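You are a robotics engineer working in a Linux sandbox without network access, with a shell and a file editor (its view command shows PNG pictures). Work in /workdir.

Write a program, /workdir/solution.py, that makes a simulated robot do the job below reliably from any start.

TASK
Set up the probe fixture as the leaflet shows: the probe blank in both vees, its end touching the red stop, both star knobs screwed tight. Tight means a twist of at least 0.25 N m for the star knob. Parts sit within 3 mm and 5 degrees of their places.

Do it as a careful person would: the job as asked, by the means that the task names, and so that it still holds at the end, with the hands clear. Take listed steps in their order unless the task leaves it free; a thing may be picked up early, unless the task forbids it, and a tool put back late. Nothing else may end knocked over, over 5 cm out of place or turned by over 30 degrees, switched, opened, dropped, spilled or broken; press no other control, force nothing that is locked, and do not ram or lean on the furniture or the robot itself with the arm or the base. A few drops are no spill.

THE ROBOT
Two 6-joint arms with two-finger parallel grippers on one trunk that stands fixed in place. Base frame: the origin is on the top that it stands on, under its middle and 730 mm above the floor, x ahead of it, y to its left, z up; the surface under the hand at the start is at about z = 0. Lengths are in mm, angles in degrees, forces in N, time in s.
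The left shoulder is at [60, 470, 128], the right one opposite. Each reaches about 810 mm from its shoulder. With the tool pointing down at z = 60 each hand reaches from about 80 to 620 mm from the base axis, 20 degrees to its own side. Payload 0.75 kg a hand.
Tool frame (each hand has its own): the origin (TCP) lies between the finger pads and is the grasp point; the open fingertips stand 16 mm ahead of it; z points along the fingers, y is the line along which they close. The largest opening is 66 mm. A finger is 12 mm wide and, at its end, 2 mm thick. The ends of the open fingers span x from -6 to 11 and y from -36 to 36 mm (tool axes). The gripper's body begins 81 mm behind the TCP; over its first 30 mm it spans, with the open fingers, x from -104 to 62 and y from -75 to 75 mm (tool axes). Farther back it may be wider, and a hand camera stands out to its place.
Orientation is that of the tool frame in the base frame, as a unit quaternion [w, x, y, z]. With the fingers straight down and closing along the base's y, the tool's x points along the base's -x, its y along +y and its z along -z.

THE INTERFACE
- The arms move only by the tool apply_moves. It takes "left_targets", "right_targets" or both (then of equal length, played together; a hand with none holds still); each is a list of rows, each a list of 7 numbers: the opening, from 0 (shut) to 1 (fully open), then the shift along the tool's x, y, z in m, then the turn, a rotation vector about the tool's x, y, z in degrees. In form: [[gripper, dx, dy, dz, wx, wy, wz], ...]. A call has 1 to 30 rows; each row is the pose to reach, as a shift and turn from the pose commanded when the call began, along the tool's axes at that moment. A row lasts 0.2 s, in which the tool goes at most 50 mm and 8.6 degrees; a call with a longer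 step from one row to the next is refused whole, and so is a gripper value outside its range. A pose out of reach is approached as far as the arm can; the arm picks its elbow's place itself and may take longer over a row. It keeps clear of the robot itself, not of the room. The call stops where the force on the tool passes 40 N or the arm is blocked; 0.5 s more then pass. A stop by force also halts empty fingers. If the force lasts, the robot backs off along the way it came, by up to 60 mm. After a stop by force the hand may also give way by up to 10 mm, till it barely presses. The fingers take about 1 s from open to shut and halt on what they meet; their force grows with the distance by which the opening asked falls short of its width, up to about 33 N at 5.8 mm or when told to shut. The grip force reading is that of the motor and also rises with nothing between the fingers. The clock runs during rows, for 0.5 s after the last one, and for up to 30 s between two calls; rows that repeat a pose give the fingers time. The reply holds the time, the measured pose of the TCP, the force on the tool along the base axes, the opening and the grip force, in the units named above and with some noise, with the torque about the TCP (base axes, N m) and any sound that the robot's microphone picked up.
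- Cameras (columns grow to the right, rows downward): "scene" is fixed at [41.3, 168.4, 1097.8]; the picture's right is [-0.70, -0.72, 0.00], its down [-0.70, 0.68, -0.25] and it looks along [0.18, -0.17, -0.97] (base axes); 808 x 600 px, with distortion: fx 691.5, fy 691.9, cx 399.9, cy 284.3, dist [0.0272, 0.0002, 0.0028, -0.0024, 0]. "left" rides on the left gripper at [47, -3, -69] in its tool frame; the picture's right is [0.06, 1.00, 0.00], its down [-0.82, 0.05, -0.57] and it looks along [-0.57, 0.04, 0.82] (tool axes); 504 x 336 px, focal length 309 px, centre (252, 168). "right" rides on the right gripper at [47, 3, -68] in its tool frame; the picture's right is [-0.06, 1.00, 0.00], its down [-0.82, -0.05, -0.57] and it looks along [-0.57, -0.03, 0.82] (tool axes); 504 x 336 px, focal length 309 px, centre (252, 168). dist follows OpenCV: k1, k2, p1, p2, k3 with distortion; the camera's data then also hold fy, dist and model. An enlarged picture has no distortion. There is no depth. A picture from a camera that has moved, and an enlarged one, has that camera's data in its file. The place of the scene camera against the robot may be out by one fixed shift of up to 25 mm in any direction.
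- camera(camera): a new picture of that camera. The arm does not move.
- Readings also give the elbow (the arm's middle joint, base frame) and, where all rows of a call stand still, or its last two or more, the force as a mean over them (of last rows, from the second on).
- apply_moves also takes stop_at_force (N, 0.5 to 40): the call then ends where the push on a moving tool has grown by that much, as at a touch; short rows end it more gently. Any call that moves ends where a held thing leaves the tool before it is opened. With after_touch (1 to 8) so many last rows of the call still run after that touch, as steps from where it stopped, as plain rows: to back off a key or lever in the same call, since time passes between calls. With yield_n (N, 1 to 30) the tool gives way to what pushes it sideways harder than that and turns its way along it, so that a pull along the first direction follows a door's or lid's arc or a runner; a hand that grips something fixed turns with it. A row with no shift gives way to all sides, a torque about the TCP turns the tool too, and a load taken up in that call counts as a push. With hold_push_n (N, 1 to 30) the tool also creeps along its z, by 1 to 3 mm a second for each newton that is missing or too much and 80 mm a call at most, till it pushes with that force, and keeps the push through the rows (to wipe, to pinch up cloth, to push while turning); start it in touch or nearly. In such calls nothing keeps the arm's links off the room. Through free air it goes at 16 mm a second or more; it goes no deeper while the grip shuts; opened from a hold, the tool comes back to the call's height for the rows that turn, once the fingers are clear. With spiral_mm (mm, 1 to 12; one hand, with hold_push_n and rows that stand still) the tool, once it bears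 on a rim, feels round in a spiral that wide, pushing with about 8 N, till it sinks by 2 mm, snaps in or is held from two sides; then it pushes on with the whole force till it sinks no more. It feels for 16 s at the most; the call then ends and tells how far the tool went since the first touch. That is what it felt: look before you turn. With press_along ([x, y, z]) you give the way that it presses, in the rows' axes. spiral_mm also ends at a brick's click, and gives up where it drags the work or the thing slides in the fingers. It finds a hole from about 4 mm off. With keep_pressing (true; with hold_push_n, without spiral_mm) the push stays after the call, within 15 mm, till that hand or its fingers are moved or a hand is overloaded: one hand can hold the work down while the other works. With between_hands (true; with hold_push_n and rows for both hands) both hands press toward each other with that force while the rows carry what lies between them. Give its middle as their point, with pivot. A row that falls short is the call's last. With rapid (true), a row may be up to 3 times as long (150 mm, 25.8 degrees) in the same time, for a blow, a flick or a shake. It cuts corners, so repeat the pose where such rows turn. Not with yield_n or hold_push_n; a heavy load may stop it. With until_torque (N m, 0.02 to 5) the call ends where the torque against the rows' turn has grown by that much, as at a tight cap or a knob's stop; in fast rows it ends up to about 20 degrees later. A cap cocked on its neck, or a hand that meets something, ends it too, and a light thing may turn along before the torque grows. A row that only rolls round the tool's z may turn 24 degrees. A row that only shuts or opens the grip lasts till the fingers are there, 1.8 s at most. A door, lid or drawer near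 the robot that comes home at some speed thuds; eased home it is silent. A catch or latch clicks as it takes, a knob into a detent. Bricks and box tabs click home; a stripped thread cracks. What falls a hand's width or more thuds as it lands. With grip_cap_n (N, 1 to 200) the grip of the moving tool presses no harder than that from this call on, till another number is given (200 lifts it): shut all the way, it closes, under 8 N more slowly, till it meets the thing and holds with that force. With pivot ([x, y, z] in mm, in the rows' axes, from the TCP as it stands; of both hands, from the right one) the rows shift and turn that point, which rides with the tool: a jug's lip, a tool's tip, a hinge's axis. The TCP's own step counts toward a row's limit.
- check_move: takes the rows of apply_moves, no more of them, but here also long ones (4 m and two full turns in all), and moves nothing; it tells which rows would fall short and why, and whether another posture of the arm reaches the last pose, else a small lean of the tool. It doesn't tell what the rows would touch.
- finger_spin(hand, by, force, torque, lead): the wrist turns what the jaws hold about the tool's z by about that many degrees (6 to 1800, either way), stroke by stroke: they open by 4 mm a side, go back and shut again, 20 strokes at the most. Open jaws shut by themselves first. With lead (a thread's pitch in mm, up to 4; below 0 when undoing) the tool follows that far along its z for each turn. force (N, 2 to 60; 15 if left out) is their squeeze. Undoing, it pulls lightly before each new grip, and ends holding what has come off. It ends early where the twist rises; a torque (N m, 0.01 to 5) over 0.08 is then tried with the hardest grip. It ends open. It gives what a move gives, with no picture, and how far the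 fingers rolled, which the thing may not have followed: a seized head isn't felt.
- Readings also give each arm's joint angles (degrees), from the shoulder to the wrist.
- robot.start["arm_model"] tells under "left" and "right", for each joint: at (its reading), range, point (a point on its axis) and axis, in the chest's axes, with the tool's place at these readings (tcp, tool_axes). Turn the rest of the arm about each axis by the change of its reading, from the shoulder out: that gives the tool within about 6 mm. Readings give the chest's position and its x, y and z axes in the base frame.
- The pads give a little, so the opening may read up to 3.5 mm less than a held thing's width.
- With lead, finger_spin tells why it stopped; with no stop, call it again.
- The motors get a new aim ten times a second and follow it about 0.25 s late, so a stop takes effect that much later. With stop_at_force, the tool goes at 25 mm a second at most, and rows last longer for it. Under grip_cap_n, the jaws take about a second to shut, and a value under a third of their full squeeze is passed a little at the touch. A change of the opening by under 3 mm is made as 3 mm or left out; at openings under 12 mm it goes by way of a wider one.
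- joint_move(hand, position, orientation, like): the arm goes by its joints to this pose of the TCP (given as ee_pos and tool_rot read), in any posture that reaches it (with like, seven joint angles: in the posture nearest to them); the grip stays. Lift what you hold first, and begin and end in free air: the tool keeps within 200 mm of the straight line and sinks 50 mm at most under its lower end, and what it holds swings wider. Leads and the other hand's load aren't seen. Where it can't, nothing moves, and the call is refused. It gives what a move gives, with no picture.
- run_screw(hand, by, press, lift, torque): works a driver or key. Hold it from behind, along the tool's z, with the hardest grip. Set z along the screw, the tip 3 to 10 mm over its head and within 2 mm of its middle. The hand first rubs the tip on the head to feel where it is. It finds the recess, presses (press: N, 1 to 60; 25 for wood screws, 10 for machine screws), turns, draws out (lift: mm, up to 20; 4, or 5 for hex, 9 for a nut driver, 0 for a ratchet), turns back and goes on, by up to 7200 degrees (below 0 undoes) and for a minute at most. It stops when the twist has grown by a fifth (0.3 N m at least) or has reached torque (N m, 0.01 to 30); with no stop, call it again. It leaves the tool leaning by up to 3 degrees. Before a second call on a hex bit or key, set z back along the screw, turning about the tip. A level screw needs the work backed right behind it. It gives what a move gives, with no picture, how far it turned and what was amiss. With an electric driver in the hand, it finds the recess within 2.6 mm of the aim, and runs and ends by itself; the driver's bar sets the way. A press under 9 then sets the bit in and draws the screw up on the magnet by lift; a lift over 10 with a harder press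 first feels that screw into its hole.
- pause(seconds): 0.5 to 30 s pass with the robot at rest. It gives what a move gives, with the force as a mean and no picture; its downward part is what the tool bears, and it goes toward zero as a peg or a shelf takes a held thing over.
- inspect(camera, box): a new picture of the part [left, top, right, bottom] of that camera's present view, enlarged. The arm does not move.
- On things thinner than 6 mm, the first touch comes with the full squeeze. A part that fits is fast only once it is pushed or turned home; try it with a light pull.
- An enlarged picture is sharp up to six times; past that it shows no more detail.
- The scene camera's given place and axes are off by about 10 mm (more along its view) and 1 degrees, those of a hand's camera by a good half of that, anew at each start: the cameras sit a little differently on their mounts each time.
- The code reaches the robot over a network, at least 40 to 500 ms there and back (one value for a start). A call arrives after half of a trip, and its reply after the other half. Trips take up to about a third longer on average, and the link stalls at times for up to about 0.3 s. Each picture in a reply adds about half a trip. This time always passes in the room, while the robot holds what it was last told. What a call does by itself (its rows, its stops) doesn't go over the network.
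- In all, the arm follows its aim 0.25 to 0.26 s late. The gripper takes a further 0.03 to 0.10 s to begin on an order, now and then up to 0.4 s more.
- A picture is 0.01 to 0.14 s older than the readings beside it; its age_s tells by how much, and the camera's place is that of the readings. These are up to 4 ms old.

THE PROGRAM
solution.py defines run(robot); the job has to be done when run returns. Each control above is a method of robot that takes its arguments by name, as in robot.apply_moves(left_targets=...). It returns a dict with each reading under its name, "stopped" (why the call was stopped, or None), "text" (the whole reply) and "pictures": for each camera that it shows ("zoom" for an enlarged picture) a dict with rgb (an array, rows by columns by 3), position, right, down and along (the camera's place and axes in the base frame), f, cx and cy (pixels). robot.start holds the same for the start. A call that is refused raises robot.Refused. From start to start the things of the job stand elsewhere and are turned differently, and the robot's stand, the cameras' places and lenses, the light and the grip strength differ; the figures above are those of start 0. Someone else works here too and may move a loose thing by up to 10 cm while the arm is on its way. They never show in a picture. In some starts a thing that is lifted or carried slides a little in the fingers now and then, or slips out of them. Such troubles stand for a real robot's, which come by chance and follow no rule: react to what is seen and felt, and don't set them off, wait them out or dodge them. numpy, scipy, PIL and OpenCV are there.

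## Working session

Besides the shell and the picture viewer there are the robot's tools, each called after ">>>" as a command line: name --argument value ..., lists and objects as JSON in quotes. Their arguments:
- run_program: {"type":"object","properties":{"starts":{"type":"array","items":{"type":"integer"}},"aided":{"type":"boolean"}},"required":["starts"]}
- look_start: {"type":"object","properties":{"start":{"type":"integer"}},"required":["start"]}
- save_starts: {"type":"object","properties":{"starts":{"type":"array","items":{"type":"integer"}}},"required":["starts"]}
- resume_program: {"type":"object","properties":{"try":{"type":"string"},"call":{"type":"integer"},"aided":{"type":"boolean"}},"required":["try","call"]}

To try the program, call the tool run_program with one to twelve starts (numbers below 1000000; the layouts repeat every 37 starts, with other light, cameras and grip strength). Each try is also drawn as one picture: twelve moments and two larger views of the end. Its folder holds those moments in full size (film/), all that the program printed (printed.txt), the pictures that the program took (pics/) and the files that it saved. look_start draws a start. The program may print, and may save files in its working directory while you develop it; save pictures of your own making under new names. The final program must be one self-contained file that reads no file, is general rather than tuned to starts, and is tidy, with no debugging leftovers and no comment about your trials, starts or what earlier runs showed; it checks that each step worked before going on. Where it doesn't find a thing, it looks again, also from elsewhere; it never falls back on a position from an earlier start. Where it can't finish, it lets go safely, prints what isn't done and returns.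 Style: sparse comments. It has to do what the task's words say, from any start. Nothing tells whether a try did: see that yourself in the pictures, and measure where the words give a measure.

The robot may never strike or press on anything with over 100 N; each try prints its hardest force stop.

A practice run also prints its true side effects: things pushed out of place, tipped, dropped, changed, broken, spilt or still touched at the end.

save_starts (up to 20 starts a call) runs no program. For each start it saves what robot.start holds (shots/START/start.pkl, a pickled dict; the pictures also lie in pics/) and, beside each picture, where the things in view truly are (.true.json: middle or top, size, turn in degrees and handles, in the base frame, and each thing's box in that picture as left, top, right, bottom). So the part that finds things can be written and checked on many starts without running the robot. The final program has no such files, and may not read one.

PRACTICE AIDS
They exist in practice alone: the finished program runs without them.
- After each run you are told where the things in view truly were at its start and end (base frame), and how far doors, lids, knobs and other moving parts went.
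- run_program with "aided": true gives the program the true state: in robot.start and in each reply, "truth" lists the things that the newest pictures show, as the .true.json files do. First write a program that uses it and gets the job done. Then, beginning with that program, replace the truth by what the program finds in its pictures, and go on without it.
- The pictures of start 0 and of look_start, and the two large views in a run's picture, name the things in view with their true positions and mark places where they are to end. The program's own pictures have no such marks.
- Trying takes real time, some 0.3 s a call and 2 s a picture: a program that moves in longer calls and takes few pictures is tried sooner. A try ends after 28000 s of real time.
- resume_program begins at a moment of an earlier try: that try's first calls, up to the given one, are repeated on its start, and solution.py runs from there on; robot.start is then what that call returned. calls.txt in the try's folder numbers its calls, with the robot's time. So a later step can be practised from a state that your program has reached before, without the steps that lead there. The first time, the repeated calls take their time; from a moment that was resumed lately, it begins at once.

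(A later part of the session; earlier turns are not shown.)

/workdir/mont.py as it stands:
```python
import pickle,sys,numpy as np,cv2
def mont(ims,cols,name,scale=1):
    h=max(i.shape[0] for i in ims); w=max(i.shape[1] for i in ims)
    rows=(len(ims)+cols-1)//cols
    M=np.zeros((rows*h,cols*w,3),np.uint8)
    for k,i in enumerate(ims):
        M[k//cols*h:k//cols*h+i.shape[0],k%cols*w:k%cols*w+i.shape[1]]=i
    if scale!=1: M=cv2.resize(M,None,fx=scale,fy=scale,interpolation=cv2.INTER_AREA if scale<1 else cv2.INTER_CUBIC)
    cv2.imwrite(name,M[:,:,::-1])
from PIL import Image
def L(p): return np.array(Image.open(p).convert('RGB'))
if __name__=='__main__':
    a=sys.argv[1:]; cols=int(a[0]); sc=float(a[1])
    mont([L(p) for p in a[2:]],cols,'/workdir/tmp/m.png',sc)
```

```bash
cd /workdir && cat src/c_calib.py src/dev.py; cat tmp/sv.py; ls tmp/sv_*
```

```text
PLATE_HALF, PLATE_TOP = (130, 65), 22.0
BOARD_HALF, BOARD_TOP = (130.3, 125.3), 9.0
HOLES = np.array([(-50, -42), (-50, -8), (50, -42), (50, -8), (-105, 30), (110.3, -25), (-50, 48), (50, 48)], float)
STUDS, STUD_TOP = np.array([(-50, 17), (50, 17)], float), 52.0


class Rig:
    """An arm's true geometry: joint offsets, sag under gravity, the camera's mount, link lengths and the base's seat."""

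    SPREAD = np.array([2, 1, 1, 4, 3, 3, 0.08, 0.15, 0.5, 0.4, 0.7, 0.7, 0.7, 7, 7, 7, 1, 1, 0.3, 0.3, 1, 1, 1.5])

    def __init__(self, start, side):
        self.side = side
        self.chain = Chain(start["arm_model"][side], np.array(start["chest position"]))
        self.given_mount = inv(read_pose(start, side)) @ lens_frame(start["pictures"][side])
        self.H, self.g, self.turns = np.diag([0, 0, 0, 0.02, 0.02, 0.02]), np.zeros(6), np.zeros((3, 3))
        self.tie(read_pose(start, side), lens_frame(start["pictures"][side]))
        self.mat = np.zeros(3, np.float32)
        self.fingers_seen = False
        self.set_errors(np.zeros(len(self.SPREAD)))

    def tie(self, reading, lens):
        """A picture's place differs from the readings by a part that rides with the tool and a fixed shift; learns both."""
        J = np.hstack([reading[:3, :3], np.eye(3)])
        self.H, self.g = self.H + J.T @ J, self.g + J.T @ (lens - reading)[:3, 3]
        self.turns += reading[:3, :3].T @ lens[:3, :3]
        x, (U, _, V) = np.linalg.solve(self.H, self.g), np.linalg.svd(self.turns)
        self.lens_offset, self.lens_shift = frame(U @ V, x[:3]), x[3:]

    def joints_at(self, lens):
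        return self.chain.inverse(shifted(lens, -self.lens_shift) @ inv(self.lens_offset))

    def set_errors(self, x):
        self.errors = x
        self.bracket = frame(rot(x[10:13]) @ self.given_mount[:3, :3], self.given_mount[:3, 3] + x[13:16])
        if not self.fingers_seen:
            self.mount = self.bracket
        self.real = copy.copy(self.chain)
        self.real.upper += x[16]
        self.real.fore += x[17]
        R = rot([x[18], x[19], 0])
        self.seat = frame(R, self.chain.shoulder - R @ self.chain.shoulder + x[20:])

    def weight_torques(self, q):
        origins, axes, T = self.chain.links(q)
        masses = ((0.8, (origins[1] + origins[2]) / 2, 1), (0.65, (origins[2] + origins[3]) / 2, 2),
                  (0.9, origins[3] + 75 * T[:3, 2], 4))
        lever = np.array([sum(m * (p - origins[j]) for m, p, last in masses if last >= j) for j in range(1, 5)])
        return 9.8e-3 * (lever[:, 0] * axes[1:5, 1] - lever[:, 1] * axes[1:5, 0])

    def slack(self, q):
        return self.errors[:6] + np.r_[0, self.errors[6:10] * self.weight_torques(q), 0]

    def camera_pose(self, q):
        return self.seat @ self.real.forward(q + self.slack(q)) @ self.bracket

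    def true_pose(self, q):
        return self.camera_pose(q) @ inv(self.mount)

    def rough_joints(self, T):
        return self.real.inverse(inv(self.seat) @ T @ self.mount @ inv(self.bracket)) - self.errors[:6]

    def joints_for(self, T):
        """The readings at which the tool truly has this pose."""
        q = self.rough_joints(T)
        return q + self.errors[:6] - self.slack(q)

    def twists(self, q):
        """The camera's turn about the origin and its shift for each error."""
        def turns(axes, points):
            return np.hstack([axes, np.radians(np.cross(points, axes))])

        def shifts(axes):
            return np.hstack([np.zeros_like(axes), axes])

        origins, axes, T = self.real.links(q + self.slack(q))
        joints = turns(axes, origins)
        return np.vstack([joints, joints[1:5] * self.weight_torques(q)[:, None],
                          turns(T[:3, :3].T, (T @ self.bracket)[:3, 3]), shifts(T[:3, :3].T),
                          shifts(np.array([unit(origins[2] - origins[1]), axes[3]])),
                          turns(np.eye(3)[:2], origins[0]), shifts(np.eye(3))]).T

    def locate_fingers(self, views):
        """Finds the camera's place against the fingers; returns the misfit in pixels."""
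        prior, moved = np.diag(np.array([0.25, 0.25, 1, 1.2, 1.2, 1.5]) ** -2), np.zeros(6)
        self.mount, self.fingers_seen = self.bracket, True
        for reach in (25, 16, 10, 6, 4, 2, 2):
            H, g, misfit = prior.copy(), -prior @ moved, []
            for view in views:
                view.set_pose(self.mount)
                X, t = finger_outline(view.width)
                uv, n = view.normals(X, t)
                zoom, noise = view.f / LENS, max(0.4, reach / 5)
                offset, strength = view.find_edges(uv, n, reach * zoom, np.tile([1.0, 0, 0], (len(X), 1)), masked=False)
                good = (strength > 0.25) & (uv > 3).all(1) & (uv < np.array(view.rgb.shape[1::-1]) - 4).all(1)
                J, r = -view.slopes(X[good], n[good], view.eye) / zoom, offset[good] / zoom
                w = pull(r, noise) * 0.1 / noise ** 2
                H, g = H + J.T @ (J * w[:, None]), g + J.T @ (w * r)
                misfit += np.abs(r).tolist()
            d = np.linalg.solve(H, g)
            self.mount, moved = nudged(self.mount, d, self.mount[:3, 3]), moved + d
        for view in views:
            view.refresh()
        return np.median(misfit) if len(misfit) > 30 * len(views) else np.inf


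class Landmark:
    """A flat slab on the table: the plate or a parts board."""

    def __init__(self, name, half, top, colour, holes=(), studs=()):
        self.name, self.half, self.top, self.colour, self.holes, self.studs = name, np.array(half, float), top, colour, holes, studs
        self.place = None

    @property
    def T(self):
        return frame(rot([0, 0, self.place[2]]), [*self.place[:2], 0])

    def covers(self, X, margin=0.0):
        return (np.abs(apply(inv(self.T), X)[..., :2]) < self.half + margin).all(-1)

    def outline(self, eye, fine):
        eye = apply(inv(self.T), eye)
        corners = self.half * [(-1, -1), (1, -1), (1, 1), (-1, 1)]
        pieces = []
        for a, b in zip(corners, np.roll(corners, -1, 0)):
            facing = (eye[:2] - a) @ [b[1] - a[1], a[0] - b[0]] > 0
            z = self.top - 0.7 if not facing else self.top - 1.3 if len(self.holes) else 1.4
            X, t = segment([*a, z], [*b, z], 7)
            pieces.append((X, t, np.zeros(len(X), bool)))
        for hole in self.holes if fine else ():
            pieces.append((*circle([*hole, self.top - 0.6], 4.15, 12), np.ones(12, bool)))
        for stud in self.studs if fine else ():
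            X, t = circle([*stud, self.top + STUD_TOP - 1], 4, 20)
            far = (X[:, :2] - stud) @ unit(eye[:2] - stud) < 0.7
            pieces.append((X[far], t[far], np.ones(far.sum(), bool)))
        return joined(pieces)

    def observe(self, view, reach, cover=None):
        """Model points, the image points that match them, the image normals, and the share of points that found a match."""
        X, t, hole = self.outline(view.eye, reach < 6)
        W = apply(self.T, X)
        uv, n = view.normals(W, t @ self.T[:3, :3].T)
        keep = view.clear(uv) & ((W - view.eye) @ view.T[:3, 2] > 30) & (np.linalg.norm(W - view.eye, axis=1) < 520)
        if cover is not None and keep.any():
            keep[keep] = ~cover(view.eye, W[keep])
        X, uv, n, hole = X[keep], uv[keep], n[keep], hole[keep]
        if len(X) < 6:
            return None
        if reach < 6:
            offset, strength = view.find_edges(uv, n, reach, np.where(hole[:, None], [1.0, 0, 0], [0, -3.0, 0]))
            beyond = is_mat(view.tones(uv + n * (offset[:, None] + 4)))
            good = (strength > 0.1) & (hole | (beyond > 0.5))
        else:
            offsets = np.arange(-reach - 5, reach + 6)
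            line = uv[:, None] + n[:, None] * offsets[:, None]
            seen, clear = view.tones(line), view.clear(line)
            inner, outer = (ndimage.uniform_filter1d(kind(seen) * clear, 5, 1) for kind in (self.colour, is_mat))
            fit = inner[:, 2:-8] * outer[:, 8:-2]
            j = (fit * np.exp(-0.5 * (offsets[5:-5] / reach) ** 2)).argmax(1)
            offset, good = offsets[5:-5][j], fit[np.arange(len(j)), j] > 0.4
        if good.sum() < 6:
            return None
        return X[good], (uv + n * offset[:, None])[good], n[good], good.mean()

    def agreement(self, views, cover=None):
        """The share of the edges in sight that lie within a pixel and a half of the model's."""
        met, total = 0.0, 5.0
        for view in views:
            seen = self.observe(view, 3, cover)
            if seen:
                X, uv, n, share = seen
                met += (np.abs(((view.project(apply(self.T, X)) - uv) * n).sum(1)) < 1.5).sum()
                total += len(X) / share
        return met / total

    def search(self, views, xs, ys, turns):
        """Rough place from colour alone; returns how well it fits."""
        step = 5
        grid = np.stack([*np.meshgrid(np.arange(xs[0] - 170, xs[1] + 170, step), np.arange(ys[0] - 170, ys[1] + 170, step))], -1)
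        X = np.concatenate([grid, np.full_like(grid[..., :1], self.top)], -1).astype(float)
        own, mat, seen = np.zeros((3, *X.shape[:2]), np.float32)
        for view in views:
            uv = view.project(X)
            clear = view.clear(uv) & (np.linalg.norm(X - view.eye, axis=-1) < 520)
            t = view.tones(uv)
            own += clear * self.colour(t) * (t[..., 0] > 3.7)
            mat += clear * is_mat(t)
            seen += clear
        own, mat = own / (seen + 0.3), mat / (seen + 0.3)
        local = np.stack(np.meshgrid(*[np.arange(-34, 35) * step] * 2), -1)
        best = -1
        for turn in turns:
            out = (np.abs(local @ rot([0, 0, turn])[:2, :2]) - self.half).max(-1)
            inside, ring = ((m / m.sum()).astype(np.float32) for m in (out < 0, (out > 0) & (out < 20)))
            score = cv2.matchTemplate(own - mat, inside, cv2.TM_CCORR) + cv2.matchTemplate(mat - own, ring, cv2.TM_CCORR)
            j, i = np.unravel_index(score.argmax(), score.shape)
            if score[j, i] > best:
                best, self.place = score[j, i], np.array([*grid[j + 34, i + 34], turn], float)
        return best


def plate_mark():
    return Landmark("plate", PLATE_HALF, PLATE_TOP, is_grey, HOLES, STUDS)


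def pull(residual, scale):
    return 1 / (1 + (residual / scale) ** 2)


class Calibration:
    """Fits both arms' errors and the landmarks' places to all that was seen of the landmarks and fingers."""

    PLAY = np.array([0.04] * 3 + [0.15] * 3)

    def __init__(self, rigs):
        self.rigs, self.sightings = rigs, {}

    def measure(self, views, reach, marks, cover=None):
        for view in views:
            for mark in marks:
                seen = mark.observe(view, reach, cover)
                self.sightings.pop((view, mark), None)
                if seen:
                    self.sightings[view, mark] = seen[:3]

    def solve(self, scale, rounds=2):
        views, marks = (list(dict.fromkeys(key[k] for key in self.sightings)) for k in (0, 1))
        m = len(Rig.SPREAD)
        size = 2 * m + 3 * len(marks)
        slots = {rig: slice(m * k, m * k + m) for k, rig in enumerate(self.rigs)}
        slots.update({mark: slice(2 * m + 3 * k, 2 * m + 3 * k + 3) for k, mark in enumerate(marks)})
        for _ in range(rounds):
            H, g = np.eye(size) * 1e-4, np.zeros(size)
            for rig in self.rigs:
                H[slots[rig], slots[rig]] += np.diag(rig.SPREAD ** -2.0)
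                g[slots[rig]] -= rig.errors / rig.SPREAD ** 2
            twists = {view: view.rig.twists(view.q) for view in views}
            for (view, mark), (X, uv, n) in self.sightings.items():
                W = apply(mark.T, X)
                r = ((view.project(W) - uv) * n).sum(1)
                A = view.slopes(W, n, view.eye)
                w = pull(r, scale) * 0.3 / scale ** 2
                N, b = A.T @ (A * w[:, None]), A.T @ (w * r)
                soften = np.linalg.inv(np.eye(6) + N * self.PLAY ** 2)
                B = np.zeros((6, size))
                B[:, slots[view.rig]] = -twists[view]
                B[:, slots[mark]] = np.array([[0, 0, 0, 1, 0, 0], [0, 0, 0, 0, 1, 0], [0, 0, 1, *np.radians(np.cross(mark.T[:3, 3], UP))]]).T
                B[3:] += np.radians(np.cross(B[:3].T, view.eye)).T
                H += B.T @ soften @ N @ B
                g -= B.T @ soften @ b
            d = np.linalg.solve(H, g)
            for rig in self.rigs:
                rig.set_errors(rig.errors + d[slots[rig]])
            for mark in marks:
                mark.place = mark.place + d[slots[mark]]
            for view in views:
                view.set_pose(view.rig.camera_pose(view.q))

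    def settle(self, views, reaches, marks, cover=None):
        for reach in reaches:
            self.measure(views, reach, marks, cover)
            self.solve(max(0.5, reach / 4))
            for view in views:
                view.refresh()

    def forget(self, views):
        self.sightings = {key: seen for key, seen in self.sightings.items() if key[0] not in views}


def learn_mat_colour(views):
    t = np.concatenate([tones(view.rgb[::6, ::6]).reshape(-1, 3) for view in views])
    t = t[t[:, 0] > 3.9]
    green = t[t[:, 1] < np.percentile(t[:, 1], 10) + 0.1]
    views[0].rig.mat = np.array([0, *np.median(green[:, 1:], 0)], np.float32)
import pickle as _pk, sys as _sys
np.set_printoptions(suppress=True,linewidth=250,precision=2)
_R=None
class Rec:
    def __init__(s, robot):
        global _R; _R=s
        s.r=robot; s.start=robot.start; s.Refused=robot.Refused; s.n=0; s.t=0; s.truth={}; s.mis=[]
        s.f=open('log.pkl','wb'); s.txt=open('log.txt','w'); s.put('start',{},robot.start)
    def put(s,name,kw,r):
        s.t=r.get('time_s',s.t)
        for t in r.get('truth',[]): s.truth[t['name'],tuple(t['centre'])]=(s.n,t)
        d={k:v for k,v in r.items() if k not in('pictures','truth')}
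        d['true']=[(t['name'],t['centre'],t.get('tilt'),t.get('yaw')) for t in r.get('truth',[])] if r.get('pictures') else []
        d['pictures']={c:{a:(cv2.imencode('.png',b)[1] if a=='rgb' else b) for a,b in p.items()} for c,p in r.get('pictures',{}).items()}
        _pk.dump((s.n,name,kw,d),s.f); s.f.flush()
        if r.get('sound') or 'sound' in r.get('text',''): log('SOUND',[l for l in r['text'].split('\n') if 'sound' in l])
    def __getattr__(s,name):
        def call(**kw):
            s.n+=1
            r=getattr(s.r,name)(**kw); s.put(name,kw,r); return r
        return call
def note(name,**kw):
    if _R: _pk.dump((_R.n,'note:'+name,kw,{}),_R.f)
def log(*a):
    if not _R: return print(*a)
    print('%d|%.0f'%(_R.n,_R.t),*a,file=_R.txt,flush=True)
    if a[0]=='MISHAP': _R.mis.append('%d %s'%(_R.n,str(a[1])[:60]))
def note_fit(kind,T,views,terrain,prior):
    import zlib
    note('fit',where=_sys._getframe(1).f_code.co_name,kind=kind.name,T=T,prior=prior,
         views=[dict(n=v.n,T=v.T,mat=v.rig.mat,hidden=zlib.compress(np.packbits(v.hidden).tobytes(),1)) for v in views],
         height=zlib.compress(terrain.height.tobytes(),1),floor=zlib.compress(terrain.floor.tobytes(),1))
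def truth_gap(scene,part):
    pl=[t for n,t in _R.truth.values() if t['name']=='tooling plate'] if _R else []
    if not pl: return ''
    G=scene.plate.T@inv(frame(rot([0,0,pl[-1]['yaw']]),[*pl[-1]['centre'][:2],0]))
    d=[np.linalg.norm(apply(G,t['centre'])-part.centre) for n,t in _R.truth.values() if part.kind.name.split()[-1] in t['name']]
    return 'T%.0f'%min(d or [999])
def finish():
    import resource
    print('t %.0f cpu %.0f MB %d'%(_R.t,time.process_time(),resource.getrusage(0).ru_maxrss/1024),_R.mis[:6])
"""replays the survey (without spotting) of a run with the present code; gives job and sweeps"""
import sys,os; sys.path.insert(0,'/workdir')
from fits import *
log=lambda *a:None
def dec(r):
    r=dict(r); r['pictures']={c:dict(p,rgb=cv2.imdecode(p['rgb'],-1)) for c,p in r['pictures'].items()}; return r
def surveyed(run):
    """pictures are taken from the log in order, whatever the moves"""
    L=[e for e in load(run,False) if not e[1].startswith('note')]
    d=sorted(glob.glob(f'/workdir/runs/{run}*'),key=len)[0]
    marks=[int(l.split('|')[0]) for l in open(d+'/log.txt') if ' board ' in l or ' fingers ' in l]
    S=Job(types.SimpleNamespace(start=dec(L[0][3]))); sweeps={}; arms={a.side:a for a in S.arms}
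    def views(a,b):
        out=[]
        for k,e in enumerate(L):
            if a<e[0]<=b and e[1] in('camera','inspect'):
                arm=arms[e[2]['camera']]; arm.take(next(x[3] for x in L[k::-1] if x[1] in('apply_moves','joint_move') and (arm.side+'_targets' in x[2] or x[2].get('hand')==arm.side)))
                p=list(dec(e[3])['pictures'].values())[0]; arm.rig.tie(read_pose(arm.reply,arm.side),lens_frame(p))
                v=View(arm.rig,p,arm.width); v.raw=p['rgb']; v.n=e[0]; out.append(v)
        return out
    for arm,a,b in((S.arms[0],0,marks[0]),(S.arms[1],marks[0],marks[1])):
        vs=views(a,b); S.sweep=lambda a,sc=0:vs; sweeps[arm.side]=S.find_board(arm)
    del S.sweep
    vs=sweeps['left']+sweeps['right']; assert S.find_plate(vs)
    S.calibration.settle(vs,(3,2),S.boards+[S.plate]); S.mat=ground_map(vs,is_mat)
    S.leaflets=[find_leaflet(S.bare,ground_map(vs,is_paper),S.mat)]; S.rebuild()
    for arm,a,b in((S.arms[1],marks[1],marks[2]),(S.arms[0],marks[2],marks[3])):
        f=views(a,b); S.calibration.settle(f[:3],(4,2),S.boards+[S.plate],S.terrain().hides); arm.rig.locate_fingers(f[2:6])
    for v in vs: v.refresh()
    return S,sweeps,views,L
def crops(views,X,half=28,zoom=4,shape=None,T=None):
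    ims=[]
    for v in views:
        uv=v.project(np.array(X,float))
        if (np.array(X)-v.eye)@v.T[:3,2]>20 and v.clear(uv[None])[0]:
            M=np.array([[zoom,0,(half-uv[0])*zoom],[0,zoom,(half-uv[1])*zoom]])
            im=cv2.warpAffine(np.ascontiguousarray(v.raw[...,:3]),M,(2*half*zoom,)*2,flags=cv2.INTER_CUBIC)
            if shape is not None:
                for u in v.project(apply(T,shape.edges(apply(inv(T),v.eye))[0]))@M[:,:2].T+M[:,2]: cv2.circle(im,tuple(np.round(u*16).astype(int).tolist()),12,(0,255,255),-1,16,4)
            ims.append(cv2.putText(im,'%d d%.0f'%(v.n,np.linalg.norm(v.eye-X)),(2,12),0,.4,(255,255,0),1))
    return ims
tmp/sv_015_start0.pkl
tmp/sv_015_start1.pkl
tmp/sv_015_start10.pkl
tmp/sv_015_start14.pkl
tmp/sv_015_start16.pkl
tmp/sv_015_start22.pkl
tmp/sv_015_start28.pkl
tmp/sv_015_start32.pkl
tmp/sv_015_start34.pkl
tmp/sv_015_start36.pkl
tmp/sv_015_start4.pkl
tmp/sv_015_start9.pkl
tmp/sv_017_start0.pkl
tmp/sv_017_start1.pkl
tmp/sv_017_start10.pkl
tmp/sv_017_start14.pkl
tmp/sv_017_start22.pkl
tmp/sv_017_start28.pkl
tmp/sv_017_start30.pkl
tmp/sv_017_start32.pkl
tmp/sv_017_start34.pkl
tmp/sv_017_start36.pkl
tmp/sv_017_start4.pkl
tmp/sv_017_start9.pkl
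```

```bash
cd /workdir && tail -25 runs/017_start30/log.txt | cut -c1-200; grep -h "plate agreement" runs/017_start*/log.txt | awk '{print $NF}' | sort -n | awk '{a[NR]=$1} END{print NR, a[1],a[2],a[3],a[5],a[8],a[12],a[20],a[int(NR/4)],a[int(NR/2)]}'; cat fits.py | head -60; cat logs.py
```

```text
660|1207   over [ 0.34  0.33 -0.71]
661|1208   in [-0.01 -0.55  1.59] [0.1, 0.6, 2.5]
662|1210   down 0 -1 [-0.13 -0.57  2.19] [1.0, 2.3, 9.9]
663|1210   gauge 0 [0.63 0.63 0.63] [0.1  0.05 0.27] [0.   0.06 0.23] w 2.6
664|1212   pushed 4 1.6 [-2.7, 3.3, -0.6]
665|1214   pushed 7 0.7 [-3.3, 5.9, 1.2]
666|1215   pushed 10 1.2 [-4.7, 5.7, 2.2]
667|1217   pushed 13 3.6 [-6.5, 6.0, 4.3]
672|1225   seated probe blank [ 0.   -0.34 -0.1 ] tilt 0.1 [0.55 0.57 0.57]
676|1232 gap [-0.29 -0.49] [0.36, 0.37]
681|1242 examine strap clamp [ 288.87 -219.48   13.8 ] moved [-0.04 -0.3   0.91] tilt 0 score 0.74 T3
681|1242 plan strap clamp right cost 2.5 tilts 30 30  [231.36 170.29  45.3 ]
684|1249   near 40 [-0.02  0.09 -0.24] share 0.65
687|1252   near 14 [ 0.01 -0.01  0.01] share 0.78
689|1256   at grasp [-0.98 -0.17 -1.15] opening 36
690|1257   shut w 21.3 off -0.8 [-0.21  0.   -0.3 ]
692|1259   gauge 0 [0.8 0.8 0.8] [ 0.18 -0.09 -0.59] [0.13 0.19 0.15] w 21.3
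695|1264   gauge 0 [0.72 0.72 0.75] [ 0.41 -0.   -0.09] [0.01 0.14 0.06] w 21.3
696|1264   plate agreement 0.40
704|1281 plate [281.38 157.66 360.8 ] 0.24476650563607086
712|1305 plate [281.35 157.92 360.61] 0.3037974683544304
715|1311   gauge 0 [0.83 0.83 0.83] [ 0.14  0.03 -0.07] [-0.19  0.06 -0.16] w 21.3
718|1318   gauge 0 [0.8  0.8  0.81] [-0.17  0.02  0.05] [-0.11  0.14  0.07] w 21.3
721|1324   set down 2.0837364235396567 [-0.1, 0.7, 0.5]
722|1325   set down [0.04 0.78 0.57] [-3.3, -4.2, -1.7]
193 0.27 0.30 0.31 0.38 0.46 0.55 0.62 0.70 0.78
"""offline access to the dumped fits"""
import pickle,glob,zlib,types,sys
from logs import load
from mont import mont
exec(open('/workdir/solution.py').read())
KINDS={k.name:k for k in STEPS}
def records(run):
    d=sorted(glob.glob(f'/workdir/runs/{run}*'),key=len)[0]; L=load(run,False)
    pics={n:list(r['pictures'].values())[0] for n,name,kw,r in L if name in('inspect','camera')}
    recs=[kw|dict(n=n) for n,name,kw,r in L if name=='note:fit' and 'views' in kw]
    if not recs:
        with open(d+'/fits.pkl','rb') as f:
            while True:
                try: recs.append(pickle.load(f))
                except EOFError: break
    for r in recs: r['pics']=pics; r['run']=run
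    return recs
def opened(r):
    views=[]
    for v in r['views']:
        p=r['pics'][v['n']]; rgb=cv2.imdecode(p['rgb'],-1)
        rig=types.SimpleNamespace(mat=v['mat'],given_mount=np.eye(4),chain=types.SimpleNamespace(inverse=lambda T:None))
        keep=View.refresh; View.refresh=lambda s:None
        x=View(rig,dict(p,rgb=rgb),0); View.refresh=keep
        x.set_pose(v['T']); x.hidden=np.unpackbits(np.frombuffer(zlib.decompress(v['hidden']),np.uint8) if isinstance(v['hidden'],bytes) else v['hidden']).reshape(336,504); x.raw=rgb; x.n=v['n']; views.append(x)
    t=Terrain.__new__(Terrain); t.grown={}; t.fixed=[]
    t.height,t.floor=(np.frombuffer(zlib.decompress(r[k]),np.float32).reshape(Terrain.SIZE).copy() for k in('height','floor'))
    return KINDS[r['kind']],views,t
def draw(view,shape,T,text='',col=(0,255,255),im=None):
    im=np.ascontiguousarray(view.raw[...,:3]).copy() if im is None else im
    if shape is not None:
        X,span,_=shape.edges(apply(inv(T),view.eye))
        for u in view.project(apply(T,X)): cv2.circle(im,tuple(np.round(u*16).astype(int).tolist()),14,col,-1,16,4)
    return cv2.putText(im,text,(4,16),0,.55,(255,255,0),1)
if __name__=='__main__':
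    a=sys.argv[1:]; sc=.85; cols=3
    while a[0].startswith('--'):
        k,v=a.pop(0)[2:].split('='); sc,cols=(float(v),cols) if k=='s' else (sc,int(v))
    ims=[]
    for item in a:
        if '_' in item: R=records(item); continue
        n=int(item)
        if n<0: ims.append(cv2.putText(cv2.imdecode(R[0]['pics'][-n]['rgb'],-1)[...,:3].copy(),str(-n),(4,16),0,.55,(255,255,0),1))
        for r in R:
            if r['n']==n:
                kind,views,t=opened(r)
                ims+=[draw(v,kind.shape,r['T'],'%s %d/%d'%(r['run'][9:],v.n,n)) for v in (views[-1:] if r['where']=='reach_for' else views)]
    mont(ims,cols,'/workdir/tmp/m.png',sc)
import pickle,cv2,glob
def load(run,decode=True):
    d=sorted(glob.glob(f'/workdir/runs/{run}*'),key=len)[0]
    out=[]
    with open(d+'/log.pkl','rb') as f:
        while True:
            try: e=pickle.load(f)
            except Exception: break
            if decode:
                for p in e[3].get('pictures',{}).values(): p['rgb']=cv2.imdecode(p['rgb'],cv2.IMREAD_UNCHANGED)
            out.append(e)
    return out
```

```bash
cd /workdir && export OMP_NUM_THREADS=1 && python fits.py --s=.8 --c=3 017_start30 -696 -698 -700 -702 -704 -706 -708 -710 -712
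```

```text
(no output)
```

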